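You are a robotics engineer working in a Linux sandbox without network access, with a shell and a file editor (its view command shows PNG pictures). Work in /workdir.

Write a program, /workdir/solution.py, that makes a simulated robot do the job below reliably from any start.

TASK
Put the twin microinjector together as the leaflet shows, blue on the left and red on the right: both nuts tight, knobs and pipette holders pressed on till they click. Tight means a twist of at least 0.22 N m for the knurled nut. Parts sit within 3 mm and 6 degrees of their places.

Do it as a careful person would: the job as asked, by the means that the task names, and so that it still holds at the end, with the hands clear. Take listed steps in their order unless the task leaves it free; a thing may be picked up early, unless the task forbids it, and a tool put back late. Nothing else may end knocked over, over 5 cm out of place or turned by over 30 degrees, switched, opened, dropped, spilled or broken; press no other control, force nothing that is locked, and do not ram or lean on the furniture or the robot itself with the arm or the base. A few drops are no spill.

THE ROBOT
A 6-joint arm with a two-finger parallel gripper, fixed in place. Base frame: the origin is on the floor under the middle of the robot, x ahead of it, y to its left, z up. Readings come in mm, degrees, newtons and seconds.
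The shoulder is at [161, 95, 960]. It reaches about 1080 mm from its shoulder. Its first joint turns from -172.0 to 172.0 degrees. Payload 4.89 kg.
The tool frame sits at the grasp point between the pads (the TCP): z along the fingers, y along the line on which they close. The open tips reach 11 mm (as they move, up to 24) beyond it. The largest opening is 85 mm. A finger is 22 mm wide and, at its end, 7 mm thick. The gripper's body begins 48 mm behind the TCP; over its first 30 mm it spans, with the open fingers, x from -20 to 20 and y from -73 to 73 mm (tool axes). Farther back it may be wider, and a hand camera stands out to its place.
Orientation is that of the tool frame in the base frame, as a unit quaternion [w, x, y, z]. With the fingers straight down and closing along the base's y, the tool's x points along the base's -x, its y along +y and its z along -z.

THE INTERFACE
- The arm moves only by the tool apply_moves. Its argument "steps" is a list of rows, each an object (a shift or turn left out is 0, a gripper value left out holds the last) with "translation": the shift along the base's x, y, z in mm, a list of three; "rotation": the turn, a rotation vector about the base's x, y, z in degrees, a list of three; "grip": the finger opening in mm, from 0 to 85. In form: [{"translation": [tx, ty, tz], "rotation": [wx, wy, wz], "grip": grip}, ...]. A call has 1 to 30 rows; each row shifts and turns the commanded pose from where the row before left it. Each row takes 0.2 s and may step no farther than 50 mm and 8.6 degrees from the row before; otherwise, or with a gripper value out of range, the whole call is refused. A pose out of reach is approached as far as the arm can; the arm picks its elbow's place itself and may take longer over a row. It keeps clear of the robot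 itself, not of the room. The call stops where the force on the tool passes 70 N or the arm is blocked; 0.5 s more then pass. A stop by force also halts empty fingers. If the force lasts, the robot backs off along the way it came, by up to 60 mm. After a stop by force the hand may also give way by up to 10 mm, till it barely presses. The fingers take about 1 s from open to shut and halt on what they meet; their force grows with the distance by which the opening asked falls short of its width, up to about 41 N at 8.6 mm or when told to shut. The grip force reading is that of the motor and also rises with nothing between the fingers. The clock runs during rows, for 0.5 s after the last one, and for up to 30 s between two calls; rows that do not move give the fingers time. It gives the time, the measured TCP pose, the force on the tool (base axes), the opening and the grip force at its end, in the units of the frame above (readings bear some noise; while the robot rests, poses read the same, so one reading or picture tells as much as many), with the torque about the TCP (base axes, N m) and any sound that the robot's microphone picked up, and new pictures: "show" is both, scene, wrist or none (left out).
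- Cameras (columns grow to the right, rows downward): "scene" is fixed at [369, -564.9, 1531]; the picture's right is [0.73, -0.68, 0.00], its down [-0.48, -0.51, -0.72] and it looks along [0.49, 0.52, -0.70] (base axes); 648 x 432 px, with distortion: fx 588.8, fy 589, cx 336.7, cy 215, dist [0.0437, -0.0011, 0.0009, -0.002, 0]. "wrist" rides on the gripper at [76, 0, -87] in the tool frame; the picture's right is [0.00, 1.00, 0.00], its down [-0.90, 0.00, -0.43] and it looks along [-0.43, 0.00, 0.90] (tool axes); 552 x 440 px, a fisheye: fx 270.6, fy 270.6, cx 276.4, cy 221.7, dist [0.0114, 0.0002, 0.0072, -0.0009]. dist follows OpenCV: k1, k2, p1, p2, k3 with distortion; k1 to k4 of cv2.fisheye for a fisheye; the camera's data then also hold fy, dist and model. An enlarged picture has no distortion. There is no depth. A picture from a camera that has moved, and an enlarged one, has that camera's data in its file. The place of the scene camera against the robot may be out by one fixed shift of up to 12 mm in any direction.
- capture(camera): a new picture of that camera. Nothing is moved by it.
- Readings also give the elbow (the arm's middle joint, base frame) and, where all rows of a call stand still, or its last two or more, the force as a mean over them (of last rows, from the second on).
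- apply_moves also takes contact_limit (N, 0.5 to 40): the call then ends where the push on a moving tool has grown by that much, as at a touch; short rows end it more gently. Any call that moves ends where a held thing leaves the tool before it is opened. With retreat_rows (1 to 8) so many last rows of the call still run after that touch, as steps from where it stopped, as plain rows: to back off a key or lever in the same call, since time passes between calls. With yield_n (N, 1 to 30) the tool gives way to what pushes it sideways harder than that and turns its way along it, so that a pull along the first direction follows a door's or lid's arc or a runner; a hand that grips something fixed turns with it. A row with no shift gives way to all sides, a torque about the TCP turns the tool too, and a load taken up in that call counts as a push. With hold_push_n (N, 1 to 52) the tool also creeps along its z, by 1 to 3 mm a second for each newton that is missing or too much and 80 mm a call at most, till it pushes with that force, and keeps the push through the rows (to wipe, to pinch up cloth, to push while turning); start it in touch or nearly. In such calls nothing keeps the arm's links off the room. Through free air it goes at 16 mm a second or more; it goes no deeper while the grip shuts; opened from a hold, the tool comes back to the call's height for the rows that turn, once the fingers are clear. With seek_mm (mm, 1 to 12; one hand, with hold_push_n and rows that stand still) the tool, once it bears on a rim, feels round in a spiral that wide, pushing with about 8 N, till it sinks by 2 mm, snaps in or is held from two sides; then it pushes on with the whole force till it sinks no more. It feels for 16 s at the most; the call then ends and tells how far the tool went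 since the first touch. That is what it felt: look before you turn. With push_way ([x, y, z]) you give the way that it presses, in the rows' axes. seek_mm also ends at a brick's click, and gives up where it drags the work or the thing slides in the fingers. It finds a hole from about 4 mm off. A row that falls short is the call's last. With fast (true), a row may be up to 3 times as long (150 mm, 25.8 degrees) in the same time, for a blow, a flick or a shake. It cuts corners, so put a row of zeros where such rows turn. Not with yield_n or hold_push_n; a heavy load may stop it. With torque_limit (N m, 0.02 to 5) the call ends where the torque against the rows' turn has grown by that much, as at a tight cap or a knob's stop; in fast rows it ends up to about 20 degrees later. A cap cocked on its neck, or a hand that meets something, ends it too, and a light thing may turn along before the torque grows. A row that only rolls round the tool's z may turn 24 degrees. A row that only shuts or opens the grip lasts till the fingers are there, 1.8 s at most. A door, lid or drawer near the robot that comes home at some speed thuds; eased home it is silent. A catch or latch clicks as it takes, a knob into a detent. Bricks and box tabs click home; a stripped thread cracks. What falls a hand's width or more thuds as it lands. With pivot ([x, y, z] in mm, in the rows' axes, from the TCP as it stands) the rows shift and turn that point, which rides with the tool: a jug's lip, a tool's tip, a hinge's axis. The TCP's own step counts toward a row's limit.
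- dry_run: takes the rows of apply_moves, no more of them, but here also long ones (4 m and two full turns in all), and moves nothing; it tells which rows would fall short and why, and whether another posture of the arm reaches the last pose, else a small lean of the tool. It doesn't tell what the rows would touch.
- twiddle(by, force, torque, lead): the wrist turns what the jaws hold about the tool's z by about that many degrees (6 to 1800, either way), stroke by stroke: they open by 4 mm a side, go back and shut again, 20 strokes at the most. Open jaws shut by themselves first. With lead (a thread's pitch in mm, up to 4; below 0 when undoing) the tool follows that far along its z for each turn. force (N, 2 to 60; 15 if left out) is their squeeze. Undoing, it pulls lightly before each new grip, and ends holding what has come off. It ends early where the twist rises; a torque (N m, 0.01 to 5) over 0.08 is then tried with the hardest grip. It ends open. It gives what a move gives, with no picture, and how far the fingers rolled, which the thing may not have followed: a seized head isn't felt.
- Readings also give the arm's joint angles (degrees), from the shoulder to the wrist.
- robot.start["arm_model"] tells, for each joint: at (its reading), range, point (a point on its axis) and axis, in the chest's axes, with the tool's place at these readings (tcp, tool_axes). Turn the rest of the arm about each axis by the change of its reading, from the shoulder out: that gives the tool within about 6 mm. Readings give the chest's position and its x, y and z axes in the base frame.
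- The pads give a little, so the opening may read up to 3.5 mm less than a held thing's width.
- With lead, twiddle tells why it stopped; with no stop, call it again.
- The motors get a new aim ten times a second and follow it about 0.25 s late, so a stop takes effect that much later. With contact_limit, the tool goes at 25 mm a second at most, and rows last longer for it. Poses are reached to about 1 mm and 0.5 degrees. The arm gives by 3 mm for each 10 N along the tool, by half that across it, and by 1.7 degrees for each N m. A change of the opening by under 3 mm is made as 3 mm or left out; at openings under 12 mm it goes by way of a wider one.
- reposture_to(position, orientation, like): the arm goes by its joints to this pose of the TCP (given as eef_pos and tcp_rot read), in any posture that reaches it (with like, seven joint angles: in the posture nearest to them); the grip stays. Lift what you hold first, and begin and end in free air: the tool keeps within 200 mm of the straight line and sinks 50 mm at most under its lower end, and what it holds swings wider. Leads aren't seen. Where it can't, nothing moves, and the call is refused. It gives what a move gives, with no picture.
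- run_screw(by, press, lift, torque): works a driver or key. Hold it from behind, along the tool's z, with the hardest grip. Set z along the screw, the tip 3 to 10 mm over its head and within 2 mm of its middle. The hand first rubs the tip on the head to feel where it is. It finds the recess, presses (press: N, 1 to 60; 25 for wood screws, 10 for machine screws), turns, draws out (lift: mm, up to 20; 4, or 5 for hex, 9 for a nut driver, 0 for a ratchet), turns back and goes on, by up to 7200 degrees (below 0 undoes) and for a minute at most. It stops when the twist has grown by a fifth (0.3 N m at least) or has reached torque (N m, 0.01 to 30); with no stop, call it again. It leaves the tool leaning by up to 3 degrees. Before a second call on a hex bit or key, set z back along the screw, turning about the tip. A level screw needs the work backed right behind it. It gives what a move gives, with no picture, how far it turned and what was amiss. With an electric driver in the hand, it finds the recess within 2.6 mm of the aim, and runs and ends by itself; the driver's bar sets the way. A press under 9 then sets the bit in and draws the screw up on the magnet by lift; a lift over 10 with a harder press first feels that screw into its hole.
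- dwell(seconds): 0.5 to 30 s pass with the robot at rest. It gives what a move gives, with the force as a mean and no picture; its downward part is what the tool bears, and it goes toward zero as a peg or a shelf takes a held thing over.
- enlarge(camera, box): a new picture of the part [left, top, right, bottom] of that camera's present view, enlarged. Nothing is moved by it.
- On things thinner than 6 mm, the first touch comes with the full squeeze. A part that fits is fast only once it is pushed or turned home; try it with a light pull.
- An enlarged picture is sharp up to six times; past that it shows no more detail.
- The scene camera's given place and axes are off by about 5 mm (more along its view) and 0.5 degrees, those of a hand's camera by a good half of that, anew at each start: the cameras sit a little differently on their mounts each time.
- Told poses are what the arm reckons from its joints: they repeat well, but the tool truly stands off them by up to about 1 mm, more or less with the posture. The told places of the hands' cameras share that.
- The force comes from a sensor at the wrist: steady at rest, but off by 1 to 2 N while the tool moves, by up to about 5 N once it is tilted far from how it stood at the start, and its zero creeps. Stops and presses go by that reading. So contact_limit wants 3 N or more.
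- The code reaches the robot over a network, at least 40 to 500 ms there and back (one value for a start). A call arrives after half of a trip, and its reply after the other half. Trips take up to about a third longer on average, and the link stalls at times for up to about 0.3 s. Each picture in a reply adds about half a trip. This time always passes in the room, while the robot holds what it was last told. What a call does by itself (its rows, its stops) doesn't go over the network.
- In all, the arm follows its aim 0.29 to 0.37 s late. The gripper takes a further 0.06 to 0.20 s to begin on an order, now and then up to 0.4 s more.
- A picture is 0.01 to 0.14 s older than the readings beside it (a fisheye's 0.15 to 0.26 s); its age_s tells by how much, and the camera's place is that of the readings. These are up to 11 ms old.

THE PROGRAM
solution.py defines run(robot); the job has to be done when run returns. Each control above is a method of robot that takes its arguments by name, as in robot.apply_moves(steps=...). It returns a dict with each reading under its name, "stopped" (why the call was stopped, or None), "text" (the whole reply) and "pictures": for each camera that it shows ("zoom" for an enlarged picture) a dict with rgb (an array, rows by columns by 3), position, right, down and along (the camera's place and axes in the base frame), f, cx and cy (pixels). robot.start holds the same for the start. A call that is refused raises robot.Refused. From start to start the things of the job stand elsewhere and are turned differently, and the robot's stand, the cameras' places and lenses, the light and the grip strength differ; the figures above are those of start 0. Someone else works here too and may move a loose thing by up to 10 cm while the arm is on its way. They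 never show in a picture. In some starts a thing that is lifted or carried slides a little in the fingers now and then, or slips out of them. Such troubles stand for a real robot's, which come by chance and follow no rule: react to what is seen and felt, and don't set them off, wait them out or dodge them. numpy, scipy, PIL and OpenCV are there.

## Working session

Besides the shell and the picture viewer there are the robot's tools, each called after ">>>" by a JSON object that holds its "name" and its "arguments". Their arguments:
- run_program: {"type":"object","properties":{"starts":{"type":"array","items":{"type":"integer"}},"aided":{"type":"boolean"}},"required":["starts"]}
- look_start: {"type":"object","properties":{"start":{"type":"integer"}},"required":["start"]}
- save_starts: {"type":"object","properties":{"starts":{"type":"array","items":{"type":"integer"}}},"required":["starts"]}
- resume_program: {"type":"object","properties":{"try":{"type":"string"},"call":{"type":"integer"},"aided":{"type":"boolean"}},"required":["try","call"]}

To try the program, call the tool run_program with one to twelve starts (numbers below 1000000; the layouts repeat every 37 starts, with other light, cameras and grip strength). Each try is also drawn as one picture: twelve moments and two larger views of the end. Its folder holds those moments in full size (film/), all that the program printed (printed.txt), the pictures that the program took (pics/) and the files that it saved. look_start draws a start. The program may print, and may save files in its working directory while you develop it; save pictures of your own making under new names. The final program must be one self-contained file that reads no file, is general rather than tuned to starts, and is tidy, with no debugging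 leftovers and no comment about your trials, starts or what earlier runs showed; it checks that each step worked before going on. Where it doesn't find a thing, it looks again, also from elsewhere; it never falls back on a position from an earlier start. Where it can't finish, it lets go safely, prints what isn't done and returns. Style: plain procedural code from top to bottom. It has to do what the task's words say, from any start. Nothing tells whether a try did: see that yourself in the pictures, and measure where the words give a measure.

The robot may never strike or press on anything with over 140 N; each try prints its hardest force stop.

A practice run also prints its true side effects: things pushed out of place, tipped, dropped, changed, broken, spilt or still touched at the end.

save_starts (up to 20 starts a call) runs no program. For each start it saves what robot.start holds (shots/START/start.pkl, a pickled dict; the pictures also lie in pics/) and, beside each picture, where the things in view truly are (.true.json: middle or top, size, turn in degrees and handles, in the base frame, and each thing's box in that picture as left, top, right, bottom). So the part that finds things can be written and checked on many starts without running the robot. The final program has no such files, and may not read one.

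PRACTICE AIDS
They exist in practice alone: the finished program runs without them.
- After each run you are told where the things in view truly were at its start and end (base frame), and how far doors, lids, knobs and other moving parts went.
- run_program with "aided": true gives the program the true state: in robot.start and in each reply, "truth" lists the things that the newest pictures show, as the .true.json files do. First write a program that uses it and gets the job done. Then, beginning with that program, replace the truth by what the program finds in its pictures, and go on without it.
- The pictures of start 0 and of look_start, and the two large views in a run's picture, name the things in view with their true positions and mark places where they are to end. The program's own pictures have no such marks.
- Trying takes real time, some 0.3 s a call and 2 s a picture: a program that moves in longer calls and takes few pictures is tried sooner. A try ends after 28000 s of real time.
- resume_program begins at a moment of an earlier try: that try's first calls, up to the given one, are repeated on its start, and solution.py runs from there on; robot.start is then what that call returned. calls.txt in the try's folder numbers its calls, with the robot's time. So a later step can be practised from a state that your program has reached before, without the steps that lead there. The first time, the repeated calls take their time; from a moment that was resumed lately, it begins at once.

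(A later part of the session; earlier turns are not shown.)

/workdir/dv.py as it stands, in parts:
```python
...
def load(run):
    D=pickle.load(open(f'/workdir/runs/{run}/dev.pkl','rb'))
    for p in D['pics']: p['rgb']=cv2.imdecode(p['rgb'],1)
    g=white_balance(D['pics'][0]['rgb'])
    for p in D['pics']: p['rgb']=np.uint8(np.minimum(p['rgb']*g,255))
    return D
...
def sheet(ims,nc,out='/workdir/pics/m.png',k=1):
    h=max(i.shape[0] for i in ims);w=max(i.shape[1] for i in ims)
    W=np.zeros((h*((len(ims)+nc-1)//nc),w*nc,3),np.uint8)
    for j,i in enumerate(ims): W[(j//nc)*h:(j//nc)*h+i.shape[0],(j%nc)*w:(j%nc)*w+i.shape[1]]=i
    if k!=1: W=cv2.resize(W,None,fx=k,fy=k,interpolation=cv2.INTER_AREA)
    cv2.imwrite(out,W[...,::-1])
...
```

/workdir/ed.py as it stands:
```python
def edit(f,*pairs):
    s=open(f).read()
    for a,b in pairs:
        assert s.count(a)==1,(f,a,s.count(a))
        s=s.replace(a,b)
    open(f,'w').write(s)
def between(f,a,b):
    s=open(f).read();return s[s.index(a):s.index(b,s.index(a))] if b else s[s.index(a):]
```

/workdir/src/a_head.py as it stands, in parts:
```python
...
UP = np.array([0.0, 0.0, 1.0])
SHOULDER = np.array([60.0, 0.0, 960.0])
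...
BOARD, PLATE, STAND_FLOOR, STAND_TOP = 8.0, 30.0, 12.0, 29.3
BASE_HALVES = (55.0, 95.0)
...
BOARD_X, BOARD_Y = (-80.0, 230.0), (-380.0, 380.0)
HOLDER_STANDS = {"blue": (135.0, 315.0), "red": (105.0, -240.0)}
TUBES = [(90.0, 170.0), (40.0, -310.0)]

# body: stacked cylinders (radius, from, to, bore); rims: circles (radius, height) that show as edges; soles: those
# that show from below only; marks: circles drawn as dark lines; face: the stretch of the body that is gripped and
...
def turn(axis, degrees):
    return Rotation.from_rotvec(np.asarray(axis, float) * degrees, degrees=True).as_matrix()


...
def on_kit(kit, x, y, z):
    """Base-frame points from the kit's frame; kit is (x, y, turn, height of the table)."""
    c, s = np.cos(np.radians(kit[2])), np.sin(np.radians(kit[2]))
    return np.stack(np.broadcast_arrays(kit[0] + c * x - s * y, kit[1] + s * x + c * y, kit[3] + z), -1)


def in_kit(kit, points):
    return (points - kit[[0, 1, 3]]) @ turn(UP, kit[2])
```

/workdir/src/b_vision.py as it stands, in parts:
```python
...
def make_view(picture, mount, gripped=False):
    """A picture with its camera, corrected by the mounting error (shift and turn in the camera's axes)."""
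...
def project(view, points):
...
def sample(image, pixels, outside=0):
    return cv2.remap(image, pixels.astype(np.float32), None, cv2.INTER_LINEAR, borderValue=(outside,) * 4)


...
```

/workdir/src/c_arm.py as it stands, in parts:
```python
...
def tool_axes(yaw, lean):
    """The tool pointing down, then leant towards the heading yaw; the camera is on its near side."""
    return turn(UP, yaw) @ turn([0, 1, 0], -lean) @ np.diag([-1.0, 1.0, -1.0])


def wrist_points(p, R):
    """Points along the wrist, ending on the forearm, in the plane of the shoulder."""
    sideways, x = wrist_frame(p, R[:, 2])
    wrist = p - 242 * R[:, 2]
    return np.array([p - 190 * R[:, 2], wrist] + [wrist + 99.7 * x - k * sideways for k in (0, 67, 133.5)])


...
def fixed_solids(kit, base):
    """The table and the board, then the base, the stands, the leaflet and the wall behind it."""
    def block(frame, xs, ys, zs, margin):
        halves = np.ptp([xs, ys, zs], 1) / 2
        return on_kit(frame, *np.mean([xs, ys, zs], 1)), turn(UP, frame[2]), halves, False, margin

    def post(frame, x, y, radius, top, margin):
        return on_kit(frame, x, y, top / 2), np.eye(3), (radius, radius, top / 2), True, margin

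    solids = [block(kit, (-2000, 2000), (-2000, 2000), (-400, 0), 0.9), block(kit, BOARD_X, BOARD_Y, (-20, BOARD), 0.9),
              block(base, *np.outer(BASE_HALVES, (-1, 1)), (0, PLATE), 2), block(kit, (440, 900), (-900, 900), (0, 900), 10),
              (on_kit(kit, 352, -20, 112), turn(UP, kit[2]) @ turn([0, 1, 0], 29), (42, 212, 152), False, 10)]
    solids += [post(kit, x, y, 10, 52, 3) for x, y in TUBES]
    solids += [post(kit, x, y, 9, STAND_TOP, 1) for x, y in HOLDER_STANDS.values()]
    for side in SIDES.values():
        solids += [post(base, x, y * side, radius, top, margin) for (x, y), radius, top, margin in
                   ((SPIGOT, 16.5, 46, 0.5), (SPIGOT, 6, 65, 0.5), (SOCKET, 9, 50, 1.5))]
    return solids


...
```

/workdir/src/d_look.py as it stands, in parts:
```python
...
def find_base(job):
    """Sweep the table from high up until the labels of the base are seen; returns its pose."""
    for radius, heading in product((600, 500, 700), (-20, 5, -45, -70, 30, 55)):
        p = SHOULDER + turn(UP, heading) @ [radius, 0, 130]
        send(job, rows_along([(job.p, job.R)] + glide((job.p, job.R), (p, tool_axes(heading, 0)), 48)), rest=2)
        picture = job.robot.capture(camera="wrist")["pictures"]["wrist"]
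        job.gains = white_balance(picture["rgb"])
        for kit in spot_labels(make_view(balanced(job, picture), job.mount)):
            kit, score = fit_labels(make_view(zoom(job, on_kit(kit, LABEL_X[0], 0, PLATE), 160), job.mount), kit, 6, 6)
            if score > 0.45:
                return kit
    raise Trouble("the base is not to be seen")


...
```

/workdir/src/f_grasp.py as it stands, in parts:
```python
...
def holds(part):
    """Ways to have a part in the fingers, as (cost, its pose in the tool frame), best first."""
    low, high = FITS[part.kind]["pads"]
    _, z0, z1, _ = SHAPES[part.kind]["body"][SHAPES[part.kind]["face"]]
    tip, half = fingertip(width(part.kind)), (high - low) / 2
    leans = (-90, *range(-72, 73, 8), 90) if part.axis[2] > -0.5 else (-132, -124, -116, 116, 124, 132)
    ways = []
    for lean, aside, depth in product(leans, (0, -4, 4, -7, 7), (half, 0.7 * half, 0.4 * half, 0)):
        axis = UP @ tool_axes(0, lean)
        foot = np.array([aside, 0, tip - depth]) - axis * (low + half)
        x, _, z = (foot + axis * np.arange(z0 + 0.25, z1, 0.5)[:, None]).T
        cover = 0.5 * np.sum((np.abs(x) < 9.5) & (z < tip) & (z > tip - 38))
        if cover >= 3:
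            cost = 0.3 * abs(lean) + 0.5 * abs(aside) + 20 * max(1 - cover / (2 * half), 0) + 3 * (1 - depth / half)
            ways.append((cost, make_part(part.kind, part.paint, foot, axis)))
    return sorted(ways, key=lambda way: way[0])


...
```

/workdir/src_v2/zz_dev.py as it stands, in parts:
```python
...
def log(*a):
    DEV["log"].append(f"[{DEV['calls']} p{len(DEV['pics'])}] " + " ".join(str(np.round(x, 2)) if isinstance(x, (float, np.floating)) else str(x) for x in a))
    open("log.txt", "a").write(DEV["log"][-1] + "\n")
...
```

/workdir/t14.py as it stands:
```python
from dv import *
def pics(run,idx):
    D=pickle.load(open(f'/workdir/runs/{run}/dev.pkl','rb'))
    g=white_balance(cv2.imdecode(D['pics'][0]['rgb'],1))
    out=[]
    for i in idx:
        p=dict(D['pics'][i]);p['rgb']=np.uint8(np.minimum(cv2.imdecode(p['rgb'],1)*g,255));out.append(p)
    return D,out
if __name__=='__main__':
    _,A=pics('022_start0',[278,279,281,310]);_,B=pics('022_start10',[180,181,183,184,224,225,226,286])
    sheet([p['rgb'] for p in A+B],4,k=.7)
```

>>> {"name": "run_program", "arguments": {"starts": [9,15,19,22], "aided": true}}

```text
start 9: the program ran to its end; ended at 1649 s after 647 calls; force stops 0; side effects: none; picture: runs/026_start9/film.png
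truly, at the start (base frame, mm): seal ring middle [657.0, -287.0, 746.0], turned -17.0 degrees; injector barrel middle [977.0, -304.0, 774.0], turned -150.0 degrees; blue piston middle [750.0, -440.0, 774.0], turned 68.0 degrees; seal ring middle [400.0, -788.0, 739.0], turned -92.0 degrees; injector barrel middle [557.0, -712.0, 774.0], turned 72.0 degrees; red piston middle [578.0, -636.0, 774.0], turned -147.0 degrees; knurled nut middle [844.0, -313.0, 756.0], turned 147.0 degrees; blue knob middle [895.0, -464.0, 752.0], turned 146.0 degrees; blue pipette holder middle [933.0, -318.0, 793.0], turned -135.0 degrees; knurled nut middle [630.0, -587.0, 756.0], turned 31.0 degrees; red knob middle [472.0, -733.0, 752.0], turned -99.0 degrees; red pipette holder middle [520.0, -689.0, 793.0], turned -135.0 degrees
truly, at the end (base frame, mm): injector barrel middle [660.0, -422.0, 820.0], turned 166.0 degrees; blue piston middle [660.0, -422.0, 842.0], turned 53.0 degrees; injector barrel middle [593.0, -491.0, 820.0], turned 87.0 degrees; red piston middle [593.0, -490.0, 842.0], turned -146.0 degrees; knurled nut middle [660.0, -423.0, 784.0], turned 103.0 degrees; blue knob middle [660.0, -422.0, 872.0], turned 146.0 degrees; blue pipette holder middle [645.0, -367.0, 813.0], turned -165.0 degrees; knurled nut middle [593.0, -491.0, 784.0], turned -3.0 degrees; red knob middle [593.0, -490.0, 872.0], turned -54.0 degrees; red pipette holder middle [537.0, -475.0, 813.0], turned -105.0 degrees; injector base middle [615.0, -445.0, 771.0], turned -135.0 degrees; injector kit board middle [668.0, -498.0, 761.0], turned -135.0 degrees
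blue ring: the move was cut short: stopped in row 9: the arm was blocked (hand on something outside); the commanded pose is now the measured one
red nut: the barrel is not in its place
red holder: injected
red holder: injected
red holder: injected
The injector is assembled.

start 15: the program ran to its end; ended at 1739 s after 783 calls; force stops 0; side effects: none; picture: runs/026_start15/film.png
truly, at the start (base frame, mm): seal ring middle [899.0, -65.0, 747.0], turned -177.0 degrees; injector barrel middle [869.0, 39.0, 774.0], turned 137.0 degrees; blue piston middle [677.0, 152.0, 774.0], turned 173.0 degrees; seal ring middle [964.0, -208.0, 747.0], turned -89.0 degrees; injector barrel middle [802.0, 88.0, 774.0], turned 66.0 degrees; red piston middle [833.0, -412.0, 774.0], turned -18.0 degrees; knurled nut middle [707.0, 255.0, 756.0], turned -16.0 degrees; blue knob middle [843.0, 149.0, 752.0], turned 73.0 degrees; blue pipette holder middle [885.0, 235.0, 793.0], turned -90.0 degrees; knurled nut middle [867.0, -272.0, 756.0], turned -15.0 degrees; red knob middle [746.0, -400.0, 752.0], turned 152.0 degrees; red pipette holder middle [855.0, -320.0, 793.0], turned -90.0 degrees; injector base middle [750.0, -80.0, 771.0], turned -90.0 degrees; injector kit board middle [825.0, -80.0, 761.0], turned -90.0 degrees
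truly, at the end (base frame, mm): injector barrel middle [766.0, -128.0, 820.0], turned 135.0 degrees; blue piston middle [766.0, -32.0, 842.0], turned 157.0 degrees; injector barrel middle [766.0, -33.0, 820.0], turned 66.0 degrees; red piston middle [766.0, -128.0, 842.0], turned 12.0 degrees; knurled nut middle [766.0, -32.0, 784.0], turned -59.0 degrees; blue knob middle [766.0, -32.0, 872.0], turned 44.0 degrees; blue pipette holder middle [716.0, -4.0, 813.0], turned -105.0 degrees; knurled nut middle [766.0, -128.0, 784.0], turned 22.0 degrees; red knob middle [766.0, -128.0, 872.0], turned -178.0 degrees; red pipette holder middle [716.0, -156.0, 813.0], turned -60.0 degrees; injector base middle [750.0, -80.0, 771.0], turned -90.0 degrees; injector kit board middle [825.0, -80.0, 761.0], turned -90.0 degrees
blue nut: the nut is no longer where it was seen
red nut: the barrel is not in its place
red holder: injected
red holder: injected
red holder: injected
The injector is assembled.

start 19: the program ran to its end; ended at 1887 s after 784 calls; force stops 0; side effects: none; picture: runs/026_start19/film.png
truly, at the start (base frame, mm): seal ring middle [680.0, 105.0, 747.0], turned -71.0 degrees; injector barrel middle [954.0, -15.0, 774.0], turned 53.0 degrees; blue piston middle [951.0, 193.0, 774.0], turned 143.0 degrees; seal ring middle [672.0, -349.0, 747.0], turned -167.0 degrees; injector barrel middle [930.0, -292.0, 774.0], turned 139.0 degrees; red piston middle [874.0, -88.0, 774.0], turned 77.0 degrees; knurled nut middle [830.0, 243.0, 756.0], turned -76.0 degrees; blue knob middle [871.0, 124.0, 752.0], turned -85.0 degrees; blue pipette holder middle [885.0, 235.0, 793.0], turned -90.0 degrees; knurled nut middle [845.0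, -245.0, 756.0], turned -90.0 degrees; red knob middle [819.0, -449.0, 752.0], turned 155.0 degrees; red pipette holder middle [855.0, -320.0, 793.0], turned -90.0 degrees; injector base middle [750.0, -80.0, 771.0], turned -90.0 degrees
truly, at the end (base frame, mm): injector barrel middle [767.0, -33.0, 820.0], turned 51.0 degrees; blue piston middle [766.0, -33.0, 842.0], turned 128.0 degrees; injector barrel middle [766.0, -129.0, 820.0], turned 158.0 degrees; red piston middle [766.0, -129.0, 842.0], turned 77.0 degrees; knurled nut middle [766.0, -32.0, 784.0], turned -114.0 degrees; blue knob middle [766.0, -33.0, 872.0], turned -100.0 degrees; blue pipette holder middle [716.0, -4.0, 813.0], turned -119.0 degrees; knurled nut middle [766.0, -128.0, 784.0], turned -28.0 degrees; red knob middle [766.0, -129.0, 872.0], turned -175.0 degrees; red pipette holder middle [716.0, -156.0, 813.0], turned -61.0 degrees; injector base middle [750.0, -80.0, 771.0], turned -90.0 degrees; injector kit board middle [825.0, -80.0, 761.0], turned -90.0 degrees
blue nut: the nut is no longer where it was seen
red nut: the barrel is not in its place
red barrel: the move was cut short: stopped in row 4: the held thing left the tool; the commanded pose is now the measured one
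red holder: injected
red holder: injected
red holder: injected
The injector is assembled.

start 22: the program ran to its end; ended at 1878 s after 856 calls; force stops 0; side effects: none; picture: runs/026_start22/film.png
truly, at the start (base frame, mm): seal ring middle [761.0, 190.0, 747.0], turned 44.0 degrees; injector barrel middle [932.0, 175.0, 774.0], turned -35.0 degrees; blue piston middle [886.0, 40.0, 774.0], turned -70.0 degrees; seal ring middle [741.0, -193.0, 747.0], turned 17.0 degrees; injector barrel middle [952.0, -161.0, 774.0], turned 10.0 degrees; red piston middle [727.0, -259.0, 774.0], turned 36.0 degrees; knurled nut middle [774.0, 291.0, 756.0], turned 63.0 degrees; blue knob middle [942.0, 266.0, 752.0], turned 18.0 degrees; blue pipette holder middle [935.0, 335.0, 793.0], turned -90.0 degrees; knurled nut middle [910.0, -101.0, 756.0], turned 22.0 degrees; red knob middle [844.0, -350.0, 752.0], turned 83.0 degrees; red pipette holder middle [905.0, -220.0, 793.0], turned -90.0 degrees
truly, at the end (base frame, mm): injector barrel middle [816.0, 68.0, 820.0], turned -46.0 degrees; blue piston middle [816.0, 68.0, 842.0], turned -71.0 degrees; injector barrel middle [816.0, -28.0, 820.0], turned 13.0 degrees; red piston middle [816.0, -28.0, 842.0], turned 54.0 degrees; knurled nut middle [816.0, 68.0, 784.0], turned 36.0 degrees; blue knob middle [816.0, 68.0, 872.0], turned -12.0 degrees; blue pipette holder middle [766.0, 96.0, 813.0], turned -120.0 degrees; knurled nut middle [816.0, -28.0, 784.0], turned 27.0 degrees; red knob middle [816.0, -28.0, 872.0], turned 113.0 degrees; red pipette holder middle [766.0, -56.0, 813.0], turned 125.0 degrees; injector base middle [800.0, 20.0, 771.0], turned -90.0 degrees; injector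 kit board middle [875.0, 20.0, 761.0], turned -90.0 degrees
blue ring: the move was cut short: stopped in row 8: the arm was blocked; the commanded pose is now the measured one
red nut: the barrel is not in its place
red holder: the move was cut short: stopped in row 11: the held thing left the tool; the commanded pose is now the measured one
red holder: the holder did not come up with the fingers
red holder: the holder did not come up with the fingers
red holder: injected
red holder: injected
red holder: injected
The injector is assembled.
```

```bash
cd /workdir && F='  cand|  push'; for s in 9 22; do grep -Ev "$F" runs/026_start$s/log.txt | head -8 | cut -c1-170; done; for s in 15 19; do grep -B2 "no longer" runs/026_start$s/log.txt | cut -c1-150; done;  awk '/==== holder red/{f=1} f' runs/026_start22/log.txt | grep -Ev "$F" | cut -c1-150 | head -42
```

```text
[15 p8] cal [ 615.56 -445.2   -44.94  735.06] [ 1.47 -0.75 -2.67  0.08 -0.19  0.04]
[63 p32] INJECT wide survey
[69 p35]     close 0.23 [ 34.9  -14.22  29.33] 46 true [630.0, -587.0, 756.0] 0
[75 p38]     close 0.25 [35.17 72.23 28.38] 134 true [630.0, -587.0, 756.0] 0
[81 p41]     close 0.25 [27.28 43.05 37.99] 135 true [630.0, -587.0, 756.0] 0
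[87 p44]     close 0.22 [17.04 51.03 40.14] 108 true [630.0, -587.0, 756.0] 0
[93 p47]     close 0.23 [22.53 49.23 31.85] 133 true [630.0, -587.0, 756.0] 0
[99 p50]     close 0.23 [12.96 51.94 44.95] 108 true [630.0, -587.0, 756.0] 0
[15 p8] cal [800.39  19.93   0.1  735.07] [ 2.89 -2.16  2.23  0.25  0.22 -0.01]
[63 p32] INJECT wide survey
[69 p35]     close 0.27 [51.61 70.25  8.41] 55 true [910.0, -101.0, 756.0] 0
[75 p38]     close 0.26 [32.07 42.81 32.47] 46 true [910.0, -101.0, 756.0] 0
[81 p41]     close 0.26 [22.83 49.2  31.12] 135 true [910.0, -101.0, 756.0] 0
[87 p44]     close 0.22 [14.11 52.22 44.39] 108 true [910.0, -101.0, 756.0] 0
[93 p47]     close 0.21 [14.13 52.39 43.99] 109 true [910.0, -101.0, 756.0] 0
[99 p50]     close 0.25 [20.45 46.6  23.57] 160 true [910.0, -101.0, 756.0] 0
[289 p128] plan nut 0.11 (0, 0, -5, 56)
[292 p129] pre nut 0.02 [-0.95 -0.03  0.  ] [706.09 254.1  756.42] true [754.0, 205.0, 756.0] 0
[292 p129] TROUBLE the nut is no longer where it was seen
[306 p132] plan nut 0.06 (0, 0, -7, 56)
[309 p133] pre nut 0.04 [ 7.06 -0.98  0.  ] [837.01 241.22 756.51] true [770.0, 235.0, 756.0] 0
[309 p133] TROUBLE the nut is no longer where it was seen
[589 p180] ==== holder red
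[589 p180] plan holder 0.84 (0, 0, -8, 27)
[592 p181] pre holder 0.51 [0.25 0.2  0.  ] [ 905.5  -220.06  793.07] true [905.0, -220.0, 793.0] 0
[595 p181] grip 12.8 40.5 [ 0.09 -0.3   0.07] [-0.3  -0.04 -0.66] [-0.52  0.   46.53]
[597 p181] HEARD thud
[597 p181] STOP apply_moves stopped in row 11: the held thing left the tool; the commanded pose is now the measured one 
[597 p181] TROUBLE the move was cut short: stopped in row 11: the held thing left the tool; the commanded pose is now the measured one
[653 p208]     close 0.52 [ -12.17 -123.82   14.72] 90 true [788.0, -104.0, 750.0] 90
[653 p208] ==== holder red
[653 p208] plan holder 47.37 (90, 15, 11, 27)
[656 p209] pre holder 0.52 [-0.16  0.35  0.  ] [ 788.27 -103.57  749.78] true [788.0, -104.0, 750.0] 90
[659 p209] STOP apply_moves stopped in row 1: the held thing left the tool; the commanded pose is now the measured one 
[659 p209] grip 0.0 32.8 [-0.62 -1.59  3.32] [-1.19 -1.76  5.06] [-43.19   0.    30.14]
[661 p209] TROUBLE the holder did not come up with the fingers
[717 p236]     close 0.52 [ -16.58 -131.07   14.85] 90 true [784.0, -111.0, 750.0] 90
[717 p236] ==== holder red
[717 p236] plan holder 46.61 (90, 15, 9, 27)
[720 p237] pre holder 0.52 [-0.11  0.38  0.  ] [ 783.93 -110.79  749.92] true [784.0, -111.0, 750.0] 90
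[723 p237] STOP apply_moves stopped in row 1: the held thing left the tool; the commanded pose is now the measured one 
[723 p237] grip 0.0 32.9 [-0.59 -1.25  4.47] [ 0.42 -0.58  4.73] [-42.6   -0.    29.27]
[725 p237] TROUBLE the holder did not come up with the fingers
[781 p264]     close 0.17 [-31.71 -15.68  30.34] 90 true [782.0, -114.0, 750.0] 90
[787 p267]     close 0.51 [ -18.14 -133.85   14.69] 90 true [782.0, -114.0, 750.0] 90
[787 p267] ==== holder red
[787 p267] plan holder 41.32 (64, 26, 15, 27)
[790 p268] pre holder 0.51 [ 0.1  -0.02  0.  ] [ 782.57 -113.98  749.76] true [782.0, -114.0, 750.0] 90
[793 p268] grip 13.3 40.7 [ 1.13 -1.29  0.15] [-0.1  -0.26 -0.35] [-32.65   0.    40.27]
[796 p269] held holder 0.59 [ 0.1  0.4 -0.1] -0.1 [767.44 -56.6  869.56] true [767.0, -57.0, 870.0] 1
[797 p270] base 0.27 [-0.28  0.12 -0.97  0.  ]
[801 p272] refound [0.38 0.86 0.09 0.  ]
[803 p273] held holder 0.58 [ 0.  -0.1 -0.1] -0.0 [766.7  -56.02 868.98] true [766.0, -57.0, 869.0] 0
[804 p274] base 0.24 [-0.56  0.03 -1.44  0.  ]
[804 p274] TROUBLE injected
[804 p274] ==== holder red
[806 p275] held holder 0.6 [ 0.   0.2 -0.1] -0.0 [766.81 -56.05 868.99] true [766.0, -57.0, 869.0] 0
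[807 p276] base 0.28 [-0.05  0.45 -0.72  0.  ]
[811 p278] refound [0.19 0.67 0.03 0.  ]
[813 p279] held holder 0.59 [ 0.1 -0.2 -0. ] -0.1 [766.53 -55.74 869.42] true [766.0, -56.0, 869.0] 0
[814 p280] base 0.25 [-0.38  0.55 -1.1   0.  ]
[814 p280] TROUBLE injected
[814 p280] ==== holder red
[816 p281] held holder 0.58 [-0.2 -0.2 -0.3] 0.2 [766.56 -56.14 868.53] true [766.0, -57.0, 868.0] 1
```

```bash
cd /workdir && for s in 9 22; do grep -B1 -A2 "STOP.*blocked" runs/026_start$s/log.txt | cut -c1-150; done; cat > t17.py <<'E'
from t14 import *
import re
ims=[]
for run in ('026_start9','026_start22'):
    l=[l for l in open(f'runs/{run}/log.txt') if 'STOP' in l and 'blocked' in l][0];c,n=map(int,re.match(r'\[(\d+) p(\d+)',l).groups())
    D,P=pics(run,range(n-4,n+2))
    for p in P: print(run,p['call'],p['pose'][0],np.round(Rotation.from_quat(np.roll(p['pose'][1],-1)).as_matrix()[:,2],2),in_kit(D['kit'],np.array(p['pose'][0])))
E
python t17.py; ls runs/026_start9/film | head -20; ls shots/9
```

```text
[105 p53]   cand barrel plain 0.05 [ 97.31 100.46  42.16] 28
[110 p55] STOP apply_moves stopped in row 9: the arm was blocked (hand on something outside); the commanded pose is now the measured one 
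[110 p55] TROUBLE the move was cut short: stopped in row 9: the arm was blocked (hand on something outside); the commanded pose is now the measured on
[158 p79]   cand ring orange 0.58 [-82.51 140.79  11.07] 36
[99 p50]   cand barrel plain 0.05 [82.99 14.12 44.29] 31
[104 p52] STOP apply_moves stopped in row 8: the arm was blocked; the commanded pose is now the measured one 
[104 p52] TROUBLE the move was cut short: stopped in row 8: the arm was blocked; the commanded pose is now the measured one
[152 p76]   cand ring orange 0.6 [-38.71 169.66  12.  ] 0
026_start9 103 [674.7, -394.3, 891.8] [ 0.43 -0.36 -0.83] [  5.91  77.8  156.74]
026_start9 105 [672.5, -402.2, 892.0] [ 0.55  0.05 -0.83] [  9.94  70.66 156.94]
026_start9 107 [187.2, -649.2, 963.8] [-0.19 -0.42 -0.88] [-159.12 -446.98  228.74]
026_start9 109 [113.5, -670.9, 963.8] [ 0.4  -0.24 -0.88] [-195.96 -514.39  228.74]
026_start9 112 [363.3, -616.0, 964.2] [ 0.1  -0.45 -0.89] [ -57.92 -299.09  229.14]
026_start9 114 [330.6, -636.0, 963.2] [ 0.37 -0.29 -0.88] [ -66.94 -336.34  228.14]
026_start22 97 [811.4, 65.0, 875.8] [ 0.56  0.05 -0.83] [ 11.09  45.06 140.73]
026_start22 99 [816.3, 57.4, 873.9] [ 0.36  0.43 -0.83] [ 15.98  37.45 138.83]
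026_start22 101 [641.2, -426.0, 963.3] [ 0.16 -0.44 -0.89] [-159.95 -445.65  228.23]
026_start22 103 [606.4, -494.8, 963.6] [ 0.46  0.12 -0.88] [-194.87 -514.39  228.53]
026_start22 106 [743.2, -278.1, 963.4] [ 0.4  -0.25 -0.88] [ -57.7  -297.93  228.33]
026_start22 108 [733.7, -316.4, 964.0] [ 0.47  0.05 -0.88] [ -67.27 -336.21  228.93]
00_0s.png
01_38s.png
02_76s.png
03_128s.png
04_219s.png
05_321s.png
06_482s.png
07_757s.png
08_1075s.png
09_1268s.png
10_1482s.png
11_1649s.png
pics
start.pkl
```

```bash
cd /workdir && cat > t18.py <<'E'
from t14 import *
D,P=pics('026_start9',[0,54,55]);E,Q=pics('026_start22',[0,51,52])
ims=[p['rgb'] for p in P+Q]
ims=[cv2.imread(f)[...,::-1] for f in ('shots/9/pics/000_scene.png','shots/9/pics/000_wrist.png','shots/22/pics/000_wrist.png')]+ims
sheet(ims,3,k=.75)
E
ls shots/9/pics; python t18.py
```

```text
000_scene.json
000_scene.png
000_scene.true.json
000_wrist.json
000_wrist.png
000_wrist.true.json
```

View /workdir/pics/m.png

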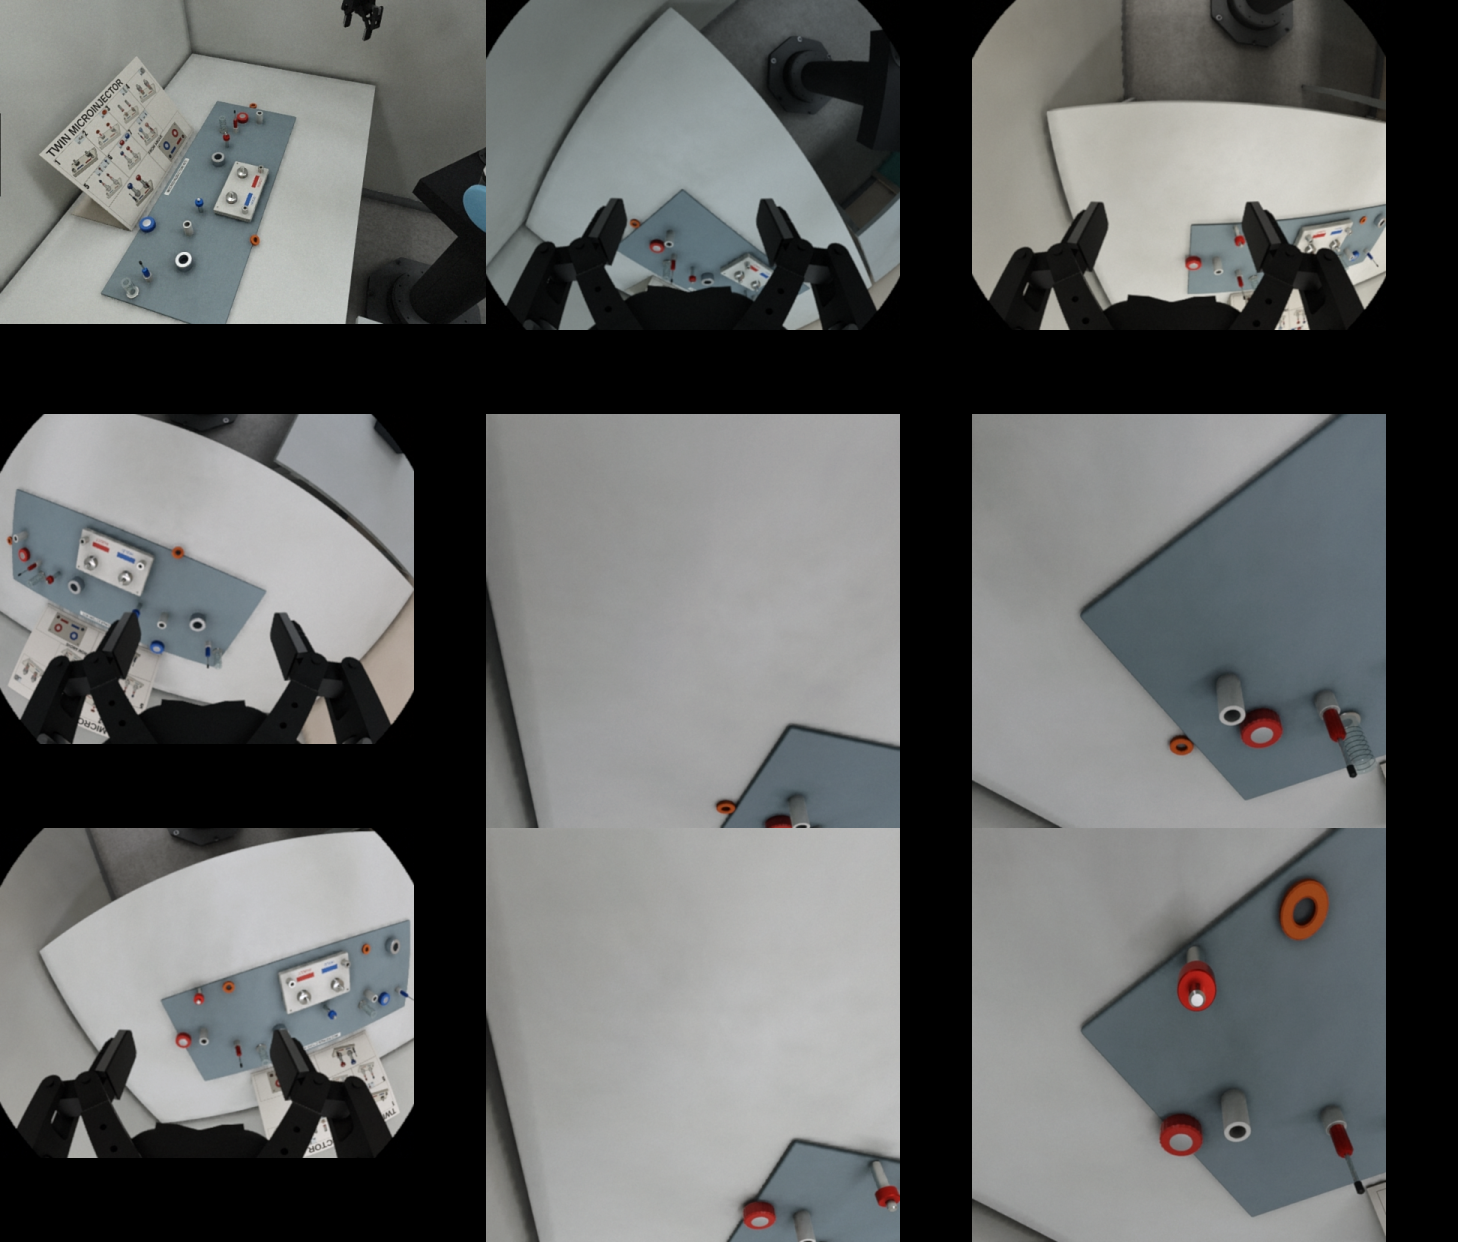

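```bash
cd /workdir && cat > t19.py <<'E'
from t14 import *
ims=[]
x,y=np.meshgrid(np.arange(600,-600,-4.),np.arange(1000,-1000,-4.),indexing='ij')
for run in ('026_start9','026_start22','026_start15','026_start19','021_start23','021_start3','022_start0','022_start7','021_start2'):
    D,P=pics(run,[0]);v=make_view(P[0],D['mount'])
    im=sample(v.rgb,project(v,on_kit(D['kit'],x,y,0))).copy()
    for Y in range(-900,901,100): cv2.line(im,((1000-Y)//4,0),((1000-Y)//4,8 if Y%500 else 300),(255,0,0),1)
    for X in range(-500,501,100): cv2.line(im,(0,(600-X)//4),(8 if X else 500,(600-X)//4),(255,0,0),1);cv2.line(im,(492,(600-X)//4),(500,(600-X)//4),(255,0,0),1)
    cv2.putText(im,run[4:]+str(D['kit'][:3].round()),(5,290),0,.5,(255,255,0),1);ims.append(im)
sheet(ims,3)
E
python t19.py
```

```text
(no output)
```

View /workdir/pics/m.png

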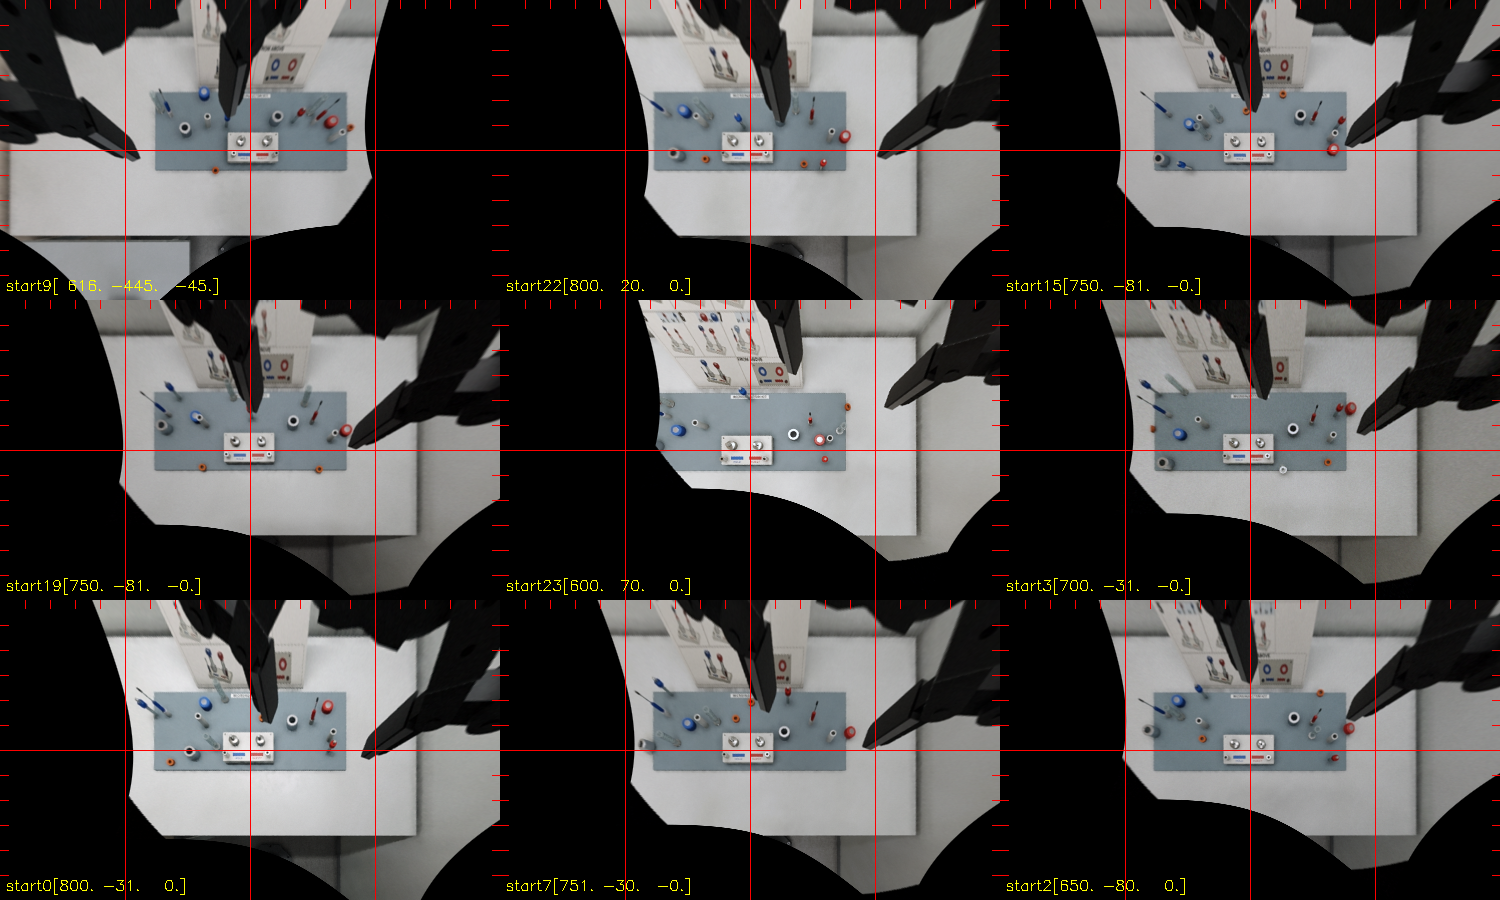

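```bash
cd /workdir && cat > t20.py <<'E'
from dv import *
import json,os
for s in range(24):
    S=pickle.load(open(f'shots/{s}/start.pkl','rb'))
    T=sum((json.load(open(f'shots/{s}/pics/000_{c}.true.json')) for c in ('scene','wrist')),[]) if isinstance(json.load(open(f'shots/{s}/pics/000_scene.true.json')),list) else None
    if T is None: T=sum((list(json.load(open(f'shots/{s}/pics/000_{c}.true.json')).values())[0] for c in ('scene','wrist')),[])
    h={t['name']:t for t in T}
    if 'injector base' in h: b=h['injector base'];kit=np.array([*b['centre'][:2],[v for k,v in b.items() if 'turn' in k or 'yaw' in k][0]+90,735.])
    else:
        r,b=(np.array(h[c+' pipette holder']['centre'][:2]) for c in ('red','blue'));yaw=np.degrees(np.arctan2(*(b-r)[::-1])-np.arctan2(555,30))
        kit=np.array([*(b-turn(UP,yaw)[:2,:2]@[135,315]),yaw,735.])
    out=[]
    for heading in (-20,5,-40,-45,-70,30,55):
        p=SHOULDER+turn(UP,heading)@[600,0,130];q=in_kit(kit,wrist_points(p,tool_axes(heading,0)))
        out.append(int(min(q[:,1].min()+665,455-q[:,0].max())-65))
    print(s,kit[:3].round(),np.round(S['eef_pos']),'scene',np.round(in_kit(kit,np.array(S['pictures']['scene']['position']))),out)
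E
python t20.py
```

```text
Traceback (most recent call last):
  File "/workdir/t20.py", line 6, in <module>
    if T is None: T=sum((list(json.load(open(f'shots/{s}/pics/000_{c}.true.json')).values())[0] for c in ('scene','wrist')),[])
                    ~~~^^^^^^^^^^^^^^^^^^^^^^^^^^^^^^^^^^^^^^^^^^^^^^^^^^^^^^^^^^^^^^^^^^^^^^^^^^^^^^^^^^^^^^^^^^^^^^^^^^^^^^^^
TypeError: can only concatenate list (not "float") to list
```

```bash
cd /workdir && python -c "
import json;d=json.load(open('shots/4/pics/000_scene.true.json'));print({k:(v if not isinstance(v,list) else v[-1]) for k,v in d.items()})" | cut -c1-600
```

```text
{'time_s': 0.0, 'things': {'name': 'injector base', 'centre': [750.0, -30.0, 771.0], 'size': [190.0, 110.0, 57.0], 'yaw': -90.0, 'tilt': 0, 'foot_top_z': [743.0, 800.0], 'box': [297, 168, 400, 249]}}
```

```bash
cd /workdir && python - <<'E'
from ed import *
edit('t20.py',(between('t20.py','    T=sum((json','    h={'),"    T=sum((json.load(open(f'shots/{s}/pics/000_{c}.true.json'))['things'] for c in ('scene','wrist')),[])\n"))
E
python t20.py
```

```text
0 [800. -30.   0.] [ 427. -196.  993.] scene [-431. -535.  796.] [366, 532, 243, 205, 66, 610, 770]
1 [750. -80.   0.] [ 570.  187. 1074.] scene [-292.  726.  668.] [416, 482, 293, 255, 116, 560, 720]
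2 [650. -80.   0.] [ 529.  346. 1044.] scene [-330. -406.  918.] [416, 382, 293, 255, 116, 460, 620]
3 [700. -30.   0.] [424. 395. 991.] scene [-206.  694.  796.] [366, 432, 243, 205, 66, 510, 670]
4 [750. -30.   0.] [ 548. -142. 1089.] scene [-462.  512.  788.] [366, 482, 243, 205, 66, 560, 720]
5 [700. -80.   0.] [ 336. -374. 1045.] scene [-312.  580.  836.] [416, 432, 293, 255, 116, 510, 670]
6 [750. -80.   0.] [ 615. -109. 1030.] scene [-259.  589.  742.] [416, 482, 293, 255, 116, 560, 720]
7 [750. -30.   0.] [ 303.  310. 1003.] scene [-468. -409.  936.] [366, 482, 243, 205, 66, 560, 720]
8 [750.  20.   0.] [ 433.  192. 1015.] scene [-259.  724.  684.] [316, 482, 193, 155, 16, 560, 720]
9 [ 615. -445.  -45.] [ 124. -633. 1043.] scene [-204.  567.  839.] [553, 710, 456, 414, 224, 870, 1007]
10 [700. -30.   0.] [ 518. -152. 1038.] scene [-399.  797. 1097.] [366, 432, 243, 205, 66, 510, 670]
11 [750.  20.   0.] [ 490.  286. 1094.] scene [-435. -466.  949.] [316, 482, 193, 155, 16, 560, 720]
12 [700. -80.   0.] [ 558.   43. 1026.] scene [-163.  706.  620.] [416, 432, 293, 255, 116, 510, 670]
13 [700. -30.   0.] [ 561.    1. 1092.] scene [-483.  437.  746.] [366, 432, 243, 205, 66, 510, 670]
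14 [ 615. -445.  -45.] [ 497. -116. 1091.] scene [-491. -428.  831.] [553, 710, 456, 414, 224, 870, 1007]
15 [750. -80.   0.] [ 560.   17. 1074.] scene [-205. -479.  884.] [416, 482, 293, 255, 116, 560, 720]
16 [800. -80.   0.] [ 621.    7. 1000.] scene [-266.  730.  702.] [416, 532, 293, 255, 116, 610, 770]
17 [800. -30.   0.] [ 449.  -78. 1040.] scene [-332.  605.  787.] [366, 532, 243, 205, 66, 610, 770]
18 [700.  70.   0.] [ 614.   38. 1047.] scene [-289.  558.  794.] [266, 432, 143, 105, -33, 510, 670]
19 [750. -80.   0.] [ 450.  -80. 1014.] scene [-403.  477.  799.] [416, 482, 293, 255, 116, 560, 720]
20 [750. -80.   0.] [ 406. -289. 1071.] scene [-378.  348.  906.] [416, 482, 293, 255, 116, 560, 720]
21 [750. -80.   0.] [537. 156. 991.] scene [-420. -390.  857.] [416, 482, 293, 255, 116, 560, 720]
22 [800.  20.   0.] [ 494. -389.  995.] scene [-369.  471.  844.] [316, 513, 193, 155, 16, 610, 770]
23 [600.  70.   0.] [ 487.  -96. 1047.] scene [-531.  696. 1086.] [266, 332, 143, 105, -33, 410, 570]
```

```bash
cd /workdir && python - <<'E'
from ed import *
edit('src/a_head.py',('TUBES = [(90.0, 170.0), (40.0, -310.0)]\n','TUBES = [(90.0, 170.0), (40.0, -310.0)]\nWALL_X, WALL_Y = 440.0, -655.0\n'))
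f='src/c_arm.py'
edit(f,('the leaflet and the wall behind it."""','the leaflet and the walls behind and beside it."""'),
 (between(f,'    solids = [block(kit, (-2000','    solids += [post(kit, x, y, 10'),'''    far = (-2000, 2000)
    solids = [block(kit, far, far, (-400, 0), 0.9), block(kit, BOARD_X, BOARD_Y, (-20, BOARD), 0.9),
              block(base, *np.outer(BASE_HALVES, (-1, 1)), (0, PLATE), 2),
              (on_kit(kit, 352, -20, 112), turn(UP, kit[2]) @ turn([0, 1, 0], 29), (42, 212, 152), False, 10),
              block(kit, (WALL_X, 2000), far, far, 10), block(kit, far, (-2000, WALL_Y), far, 10)]
'''))
edit('src/d_look.py',('(-20, 5, -45, -70, 30, 55)','(-20, 5, -40, 30, 55)'))
edit('src/f_grasp.py',('(half, 0.7 * half, 0.4 * half, 0)):','half * np.array([1, 0.7, 0.4, 0.25, 0])):'),
 ('(z < tip) & (z > tip - 38))','(z < tip - 2.5 * abs(axis[0])) & (z > tip - 38))'))
E
F='  cand|  push'; grep -Ev "$F" runs/026_start15/log.txt | grep -E "INJECT|pressed|twiddle \[|aside|refound|TROUBLE|inspect (nut blue|ring blue|holder)|snap|base 0\.[0-3]|play barrel 0\.[01]" | cut -c1-130
```

```text
[63 p32] INJECT wide survey
[239 p116] INJECT ring high
[245 p118] inspect ring blue 0.49 [-0.77  0.19  0.02] 1.09 true [765.0, -32.0, 785.0] 0
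[252 p119] INJECT base moved
[289 p128] INJECT barrel gone
[292 p129] TROUBLE the nut is no longer where it was seen
[367 p157] twiddle [-0.19  0.22 -1.33] 540.0 None None
[368 p157] twiddle [-0.59  0.22 -3.53] 540.0 None None
[369 p157] twiddle [-0.39  0.32 -3.33] 0.0 None the twist at the wrist rose to the torque asked for
[374 p159] inspect nut blue 0.49 [-0.27  0.13  0.32] 0.38 true [766.0, -32.0, 784.0] 0
[374 p159] INJECT nut high
[381 p159] twiddle [0.31 0.42 0.25] 447.0 None the twist at the wrist rose to the torque asked for
[386 p161] inspect nut blue 0.5 [-0.12  0.41  0.45] 0.41 true [766.0, -32.0, 784.0] 0
[397 p165] play barrel 0.16 [-3.19  1.31  0.  ] [-0.  0.  0.]
[411 p172] refound [-0.01 -0.65  0.04  0.  ]
[411 p172] TROUBLE the barrel is not in its place
[461 p196] aside nut [0. 0. 1.] [0.17 0.11 4.39]
[519 p208] twiddle [ 0.18 -0.04 -1.23] 540.0 None None
[520 p208] twiddle [-0.12  0.26 -3.03] 540.0 None None
[521 p208] twiddle [-0.02  0.16 -2.73] 5.0 None the twist at the wrist rose to the torque asked for
[631 p228] HEARD snap
[634 p228] pressed [-0.77  0.31 -2.49] 1.64 True True
[678 p236] HEARD snap
[680 p236] pressed [-1.29  0.28 -1.46] 0.81 True True
[699 p241] INJECT holder weak
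[709 p243] inspect holder blue 0.46 [-0.37  0.18  9.57] 0.46 true [716.0, -4.0, 823.0] 0
[718 p243] HEARD snap
[721 p243] pressed [ -0.12  -0.01 -10.21] 9.57 True True
[726 p245] inspect holder blue 0.38 [-0.26  0.4   0.03] 0.32 true [716.0, -4.0, 813.0] 0
[736 p248] TROUBLE injected
[739 p250] TROUBLE injected
[742 p252] TROUBLE injected
[748 p252] aside holder [0. 0. 1.] [ 0.4   0.05 -0.13]
[774 p258] HEARD snap
[782 p260] inspect holder red 0.38 [-0.69 -0.33 -0.26] 0.85 true [716.0, -156.0, 813.0] 0
```

```bash
cd /workdir && for s in 15 19 9 22; do grep -A7 "INJECT base" runs/026_start$s/log.txt | grep -v "  push" | cut -c1-130; echo; done; grep -A8 "INJECT neighbour" runs/026*/log.txt | cut -c1-150 | head -12
```

```text
[252 p119] INJECT base moved
[254 p120] held ring 0.58 [ 0.1 -0.2 -0. ] -0.3 [ 797.8  -175.37  842.22] true [798.0, -175.0, 842.0] 0
[255 p121] base 0.75 [-24.55  49.99  -8.     0.  ]
[257 p121] aim 0 None [-0.17 -0.05 -0.29] 0.43
[258 p121] touch [-0.27 -0.25 -1.79] bottom -19.0 [-0.3   0.15  0.39] [0.02, -0.11, -0.01]
[259 p121] STOP apply_moves stopped in row 3: it sank and bears again, or is held from two sides; the commanded pose is now the me
[259 p121] SEEK [ -0.24   0.15 -19.89] [-0.55  0.53  3.8 ] stopped in row 3: it sank and bears again, or is held from two sides; t

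[259 p122] INJECT base moved
[261 p123] held ring 0.61 [-0.  -0.2 -0. ] -0.2 [ 796.8  -176.26  842.26] true [797.0, -176.0, 842.0] 0
[262 p124] base 0.68 [-24.43  50.01  -8.02   0.  ]
[266 p124] aim 2 None [-0.18  0.02  0.25] 1.23
[268 p124] touch [  0.22  -0.18 -18.95] bottom -19.0 [-0.21 -0.22  1.86] [-0.01, 0.03, 0.02]
[272 p124] pushed [ 0.22 -0.18  0.05] [ 0.3  -0.39  0.48] False True

[192 p88] INJECT base moved
[194 p89] held ring 0.56 [-0.5 -0.3 -0.2] -0.2 [ 625.45 -543.82  841.9 ] true [625.0, -544.0, 841.0] 0
[195 p90] base -0.16 [-7.96 -1.89 -8.03  0.  ]
[199 p92] refound [-24.74  49.4   -8.01   0.  ]
[201 p93] held ring 0.57 [-0.   0.1 -0.1] -0.0 [ 593.59 -491.44  841.36] true [594.0, -491.0, 841.0] 0
[202 p94] base 0.75 [-0.23  0.59  0.01  0.  ]
[204 p94] aim 0 None [-0.25  0.09  0.21] 1.05
[206 p94] touch [ -0.1   -0.19 -18.69] bottom -19.0 [-0.36  0.57  2.57] [0.03, -0.01, -0.01]

[182 p82] INJECT base moved
[184 p83] held ring 0.56 [-0.1  0.  -0.1] -0.1 [848.58 -75.1  842.33] true [848.0, -75.0, 842.0] 0
[185 p84] base 0.64 [-25.07  49.87  -8.1    0.  ]
[188 p84] aim 1 None [ 0.09  0.09 -0.34] 0.18
[189 p84] touch [ 0.39  0.09 -1.94] bottom -19.0 [-0.18  0.27  0.12] [-0.03, -0.01, 0.01]
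[190 p84] STOP apply_moves stopped in row 3: it sank and bears again, or is held from two sides; the commanded pose is now the mea
[190 p84] SEEK [  0.26   0.73 -20.83] [-0.26  1.3   6.38] stopped in row 3: it sank and bears again, or is held from two sides; th
[191 p84] pushed [0.16 0.83 0.27] [ 0.26  0.06 -0.81] False True

runs/026_start19/log.txt:[547 p215] INJECT neighbour
runs/026_start19/log.txt-[547 p215] plan holder 30.86 (40, 40, -8, 27)
runs/026_start19/log.txt-[550 p216] pre holder 0.45 [-0.97 -0.3   0.  ] [883.84 233.87 793.01] true [885.0, 235.0, 793.0] 0
runs/026_start19/log.txt-[553 p216] grip 12.9 41.6 [ 0.59 -1.83 -0.39] [ 0.65  0.23 -0.81] [19.38  0.   51.37]
runs/026_start19/log.txt-[561 p216] aim 4 None [-0.38  0.08  0.02] 0.05
runs/026_start19/log.txt-[562 p216] touch [-0.82  0.28 -0.73] bottom -17.3 [-0.65  0.17 -0.46] [0.19, 0.05, 0.2]
runs/026_start19/log.txt-[563 p216] STOP apply_moves stopped in row 3: it sank and bears again, or is held from two sides; the commanded pose is now t
runs/026_start19/log.txt-[563 p216] SEEK [ -0.06  -0.19 -17.  ] [-1.22  0.49  3.85] stopped in row 3: it sank and bears again, or is held from two sid
runs/026_start19/log.txt-[563 p216] aside holder [0. 0. 1.] [-0.06 -0.19  0.3 ]
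```

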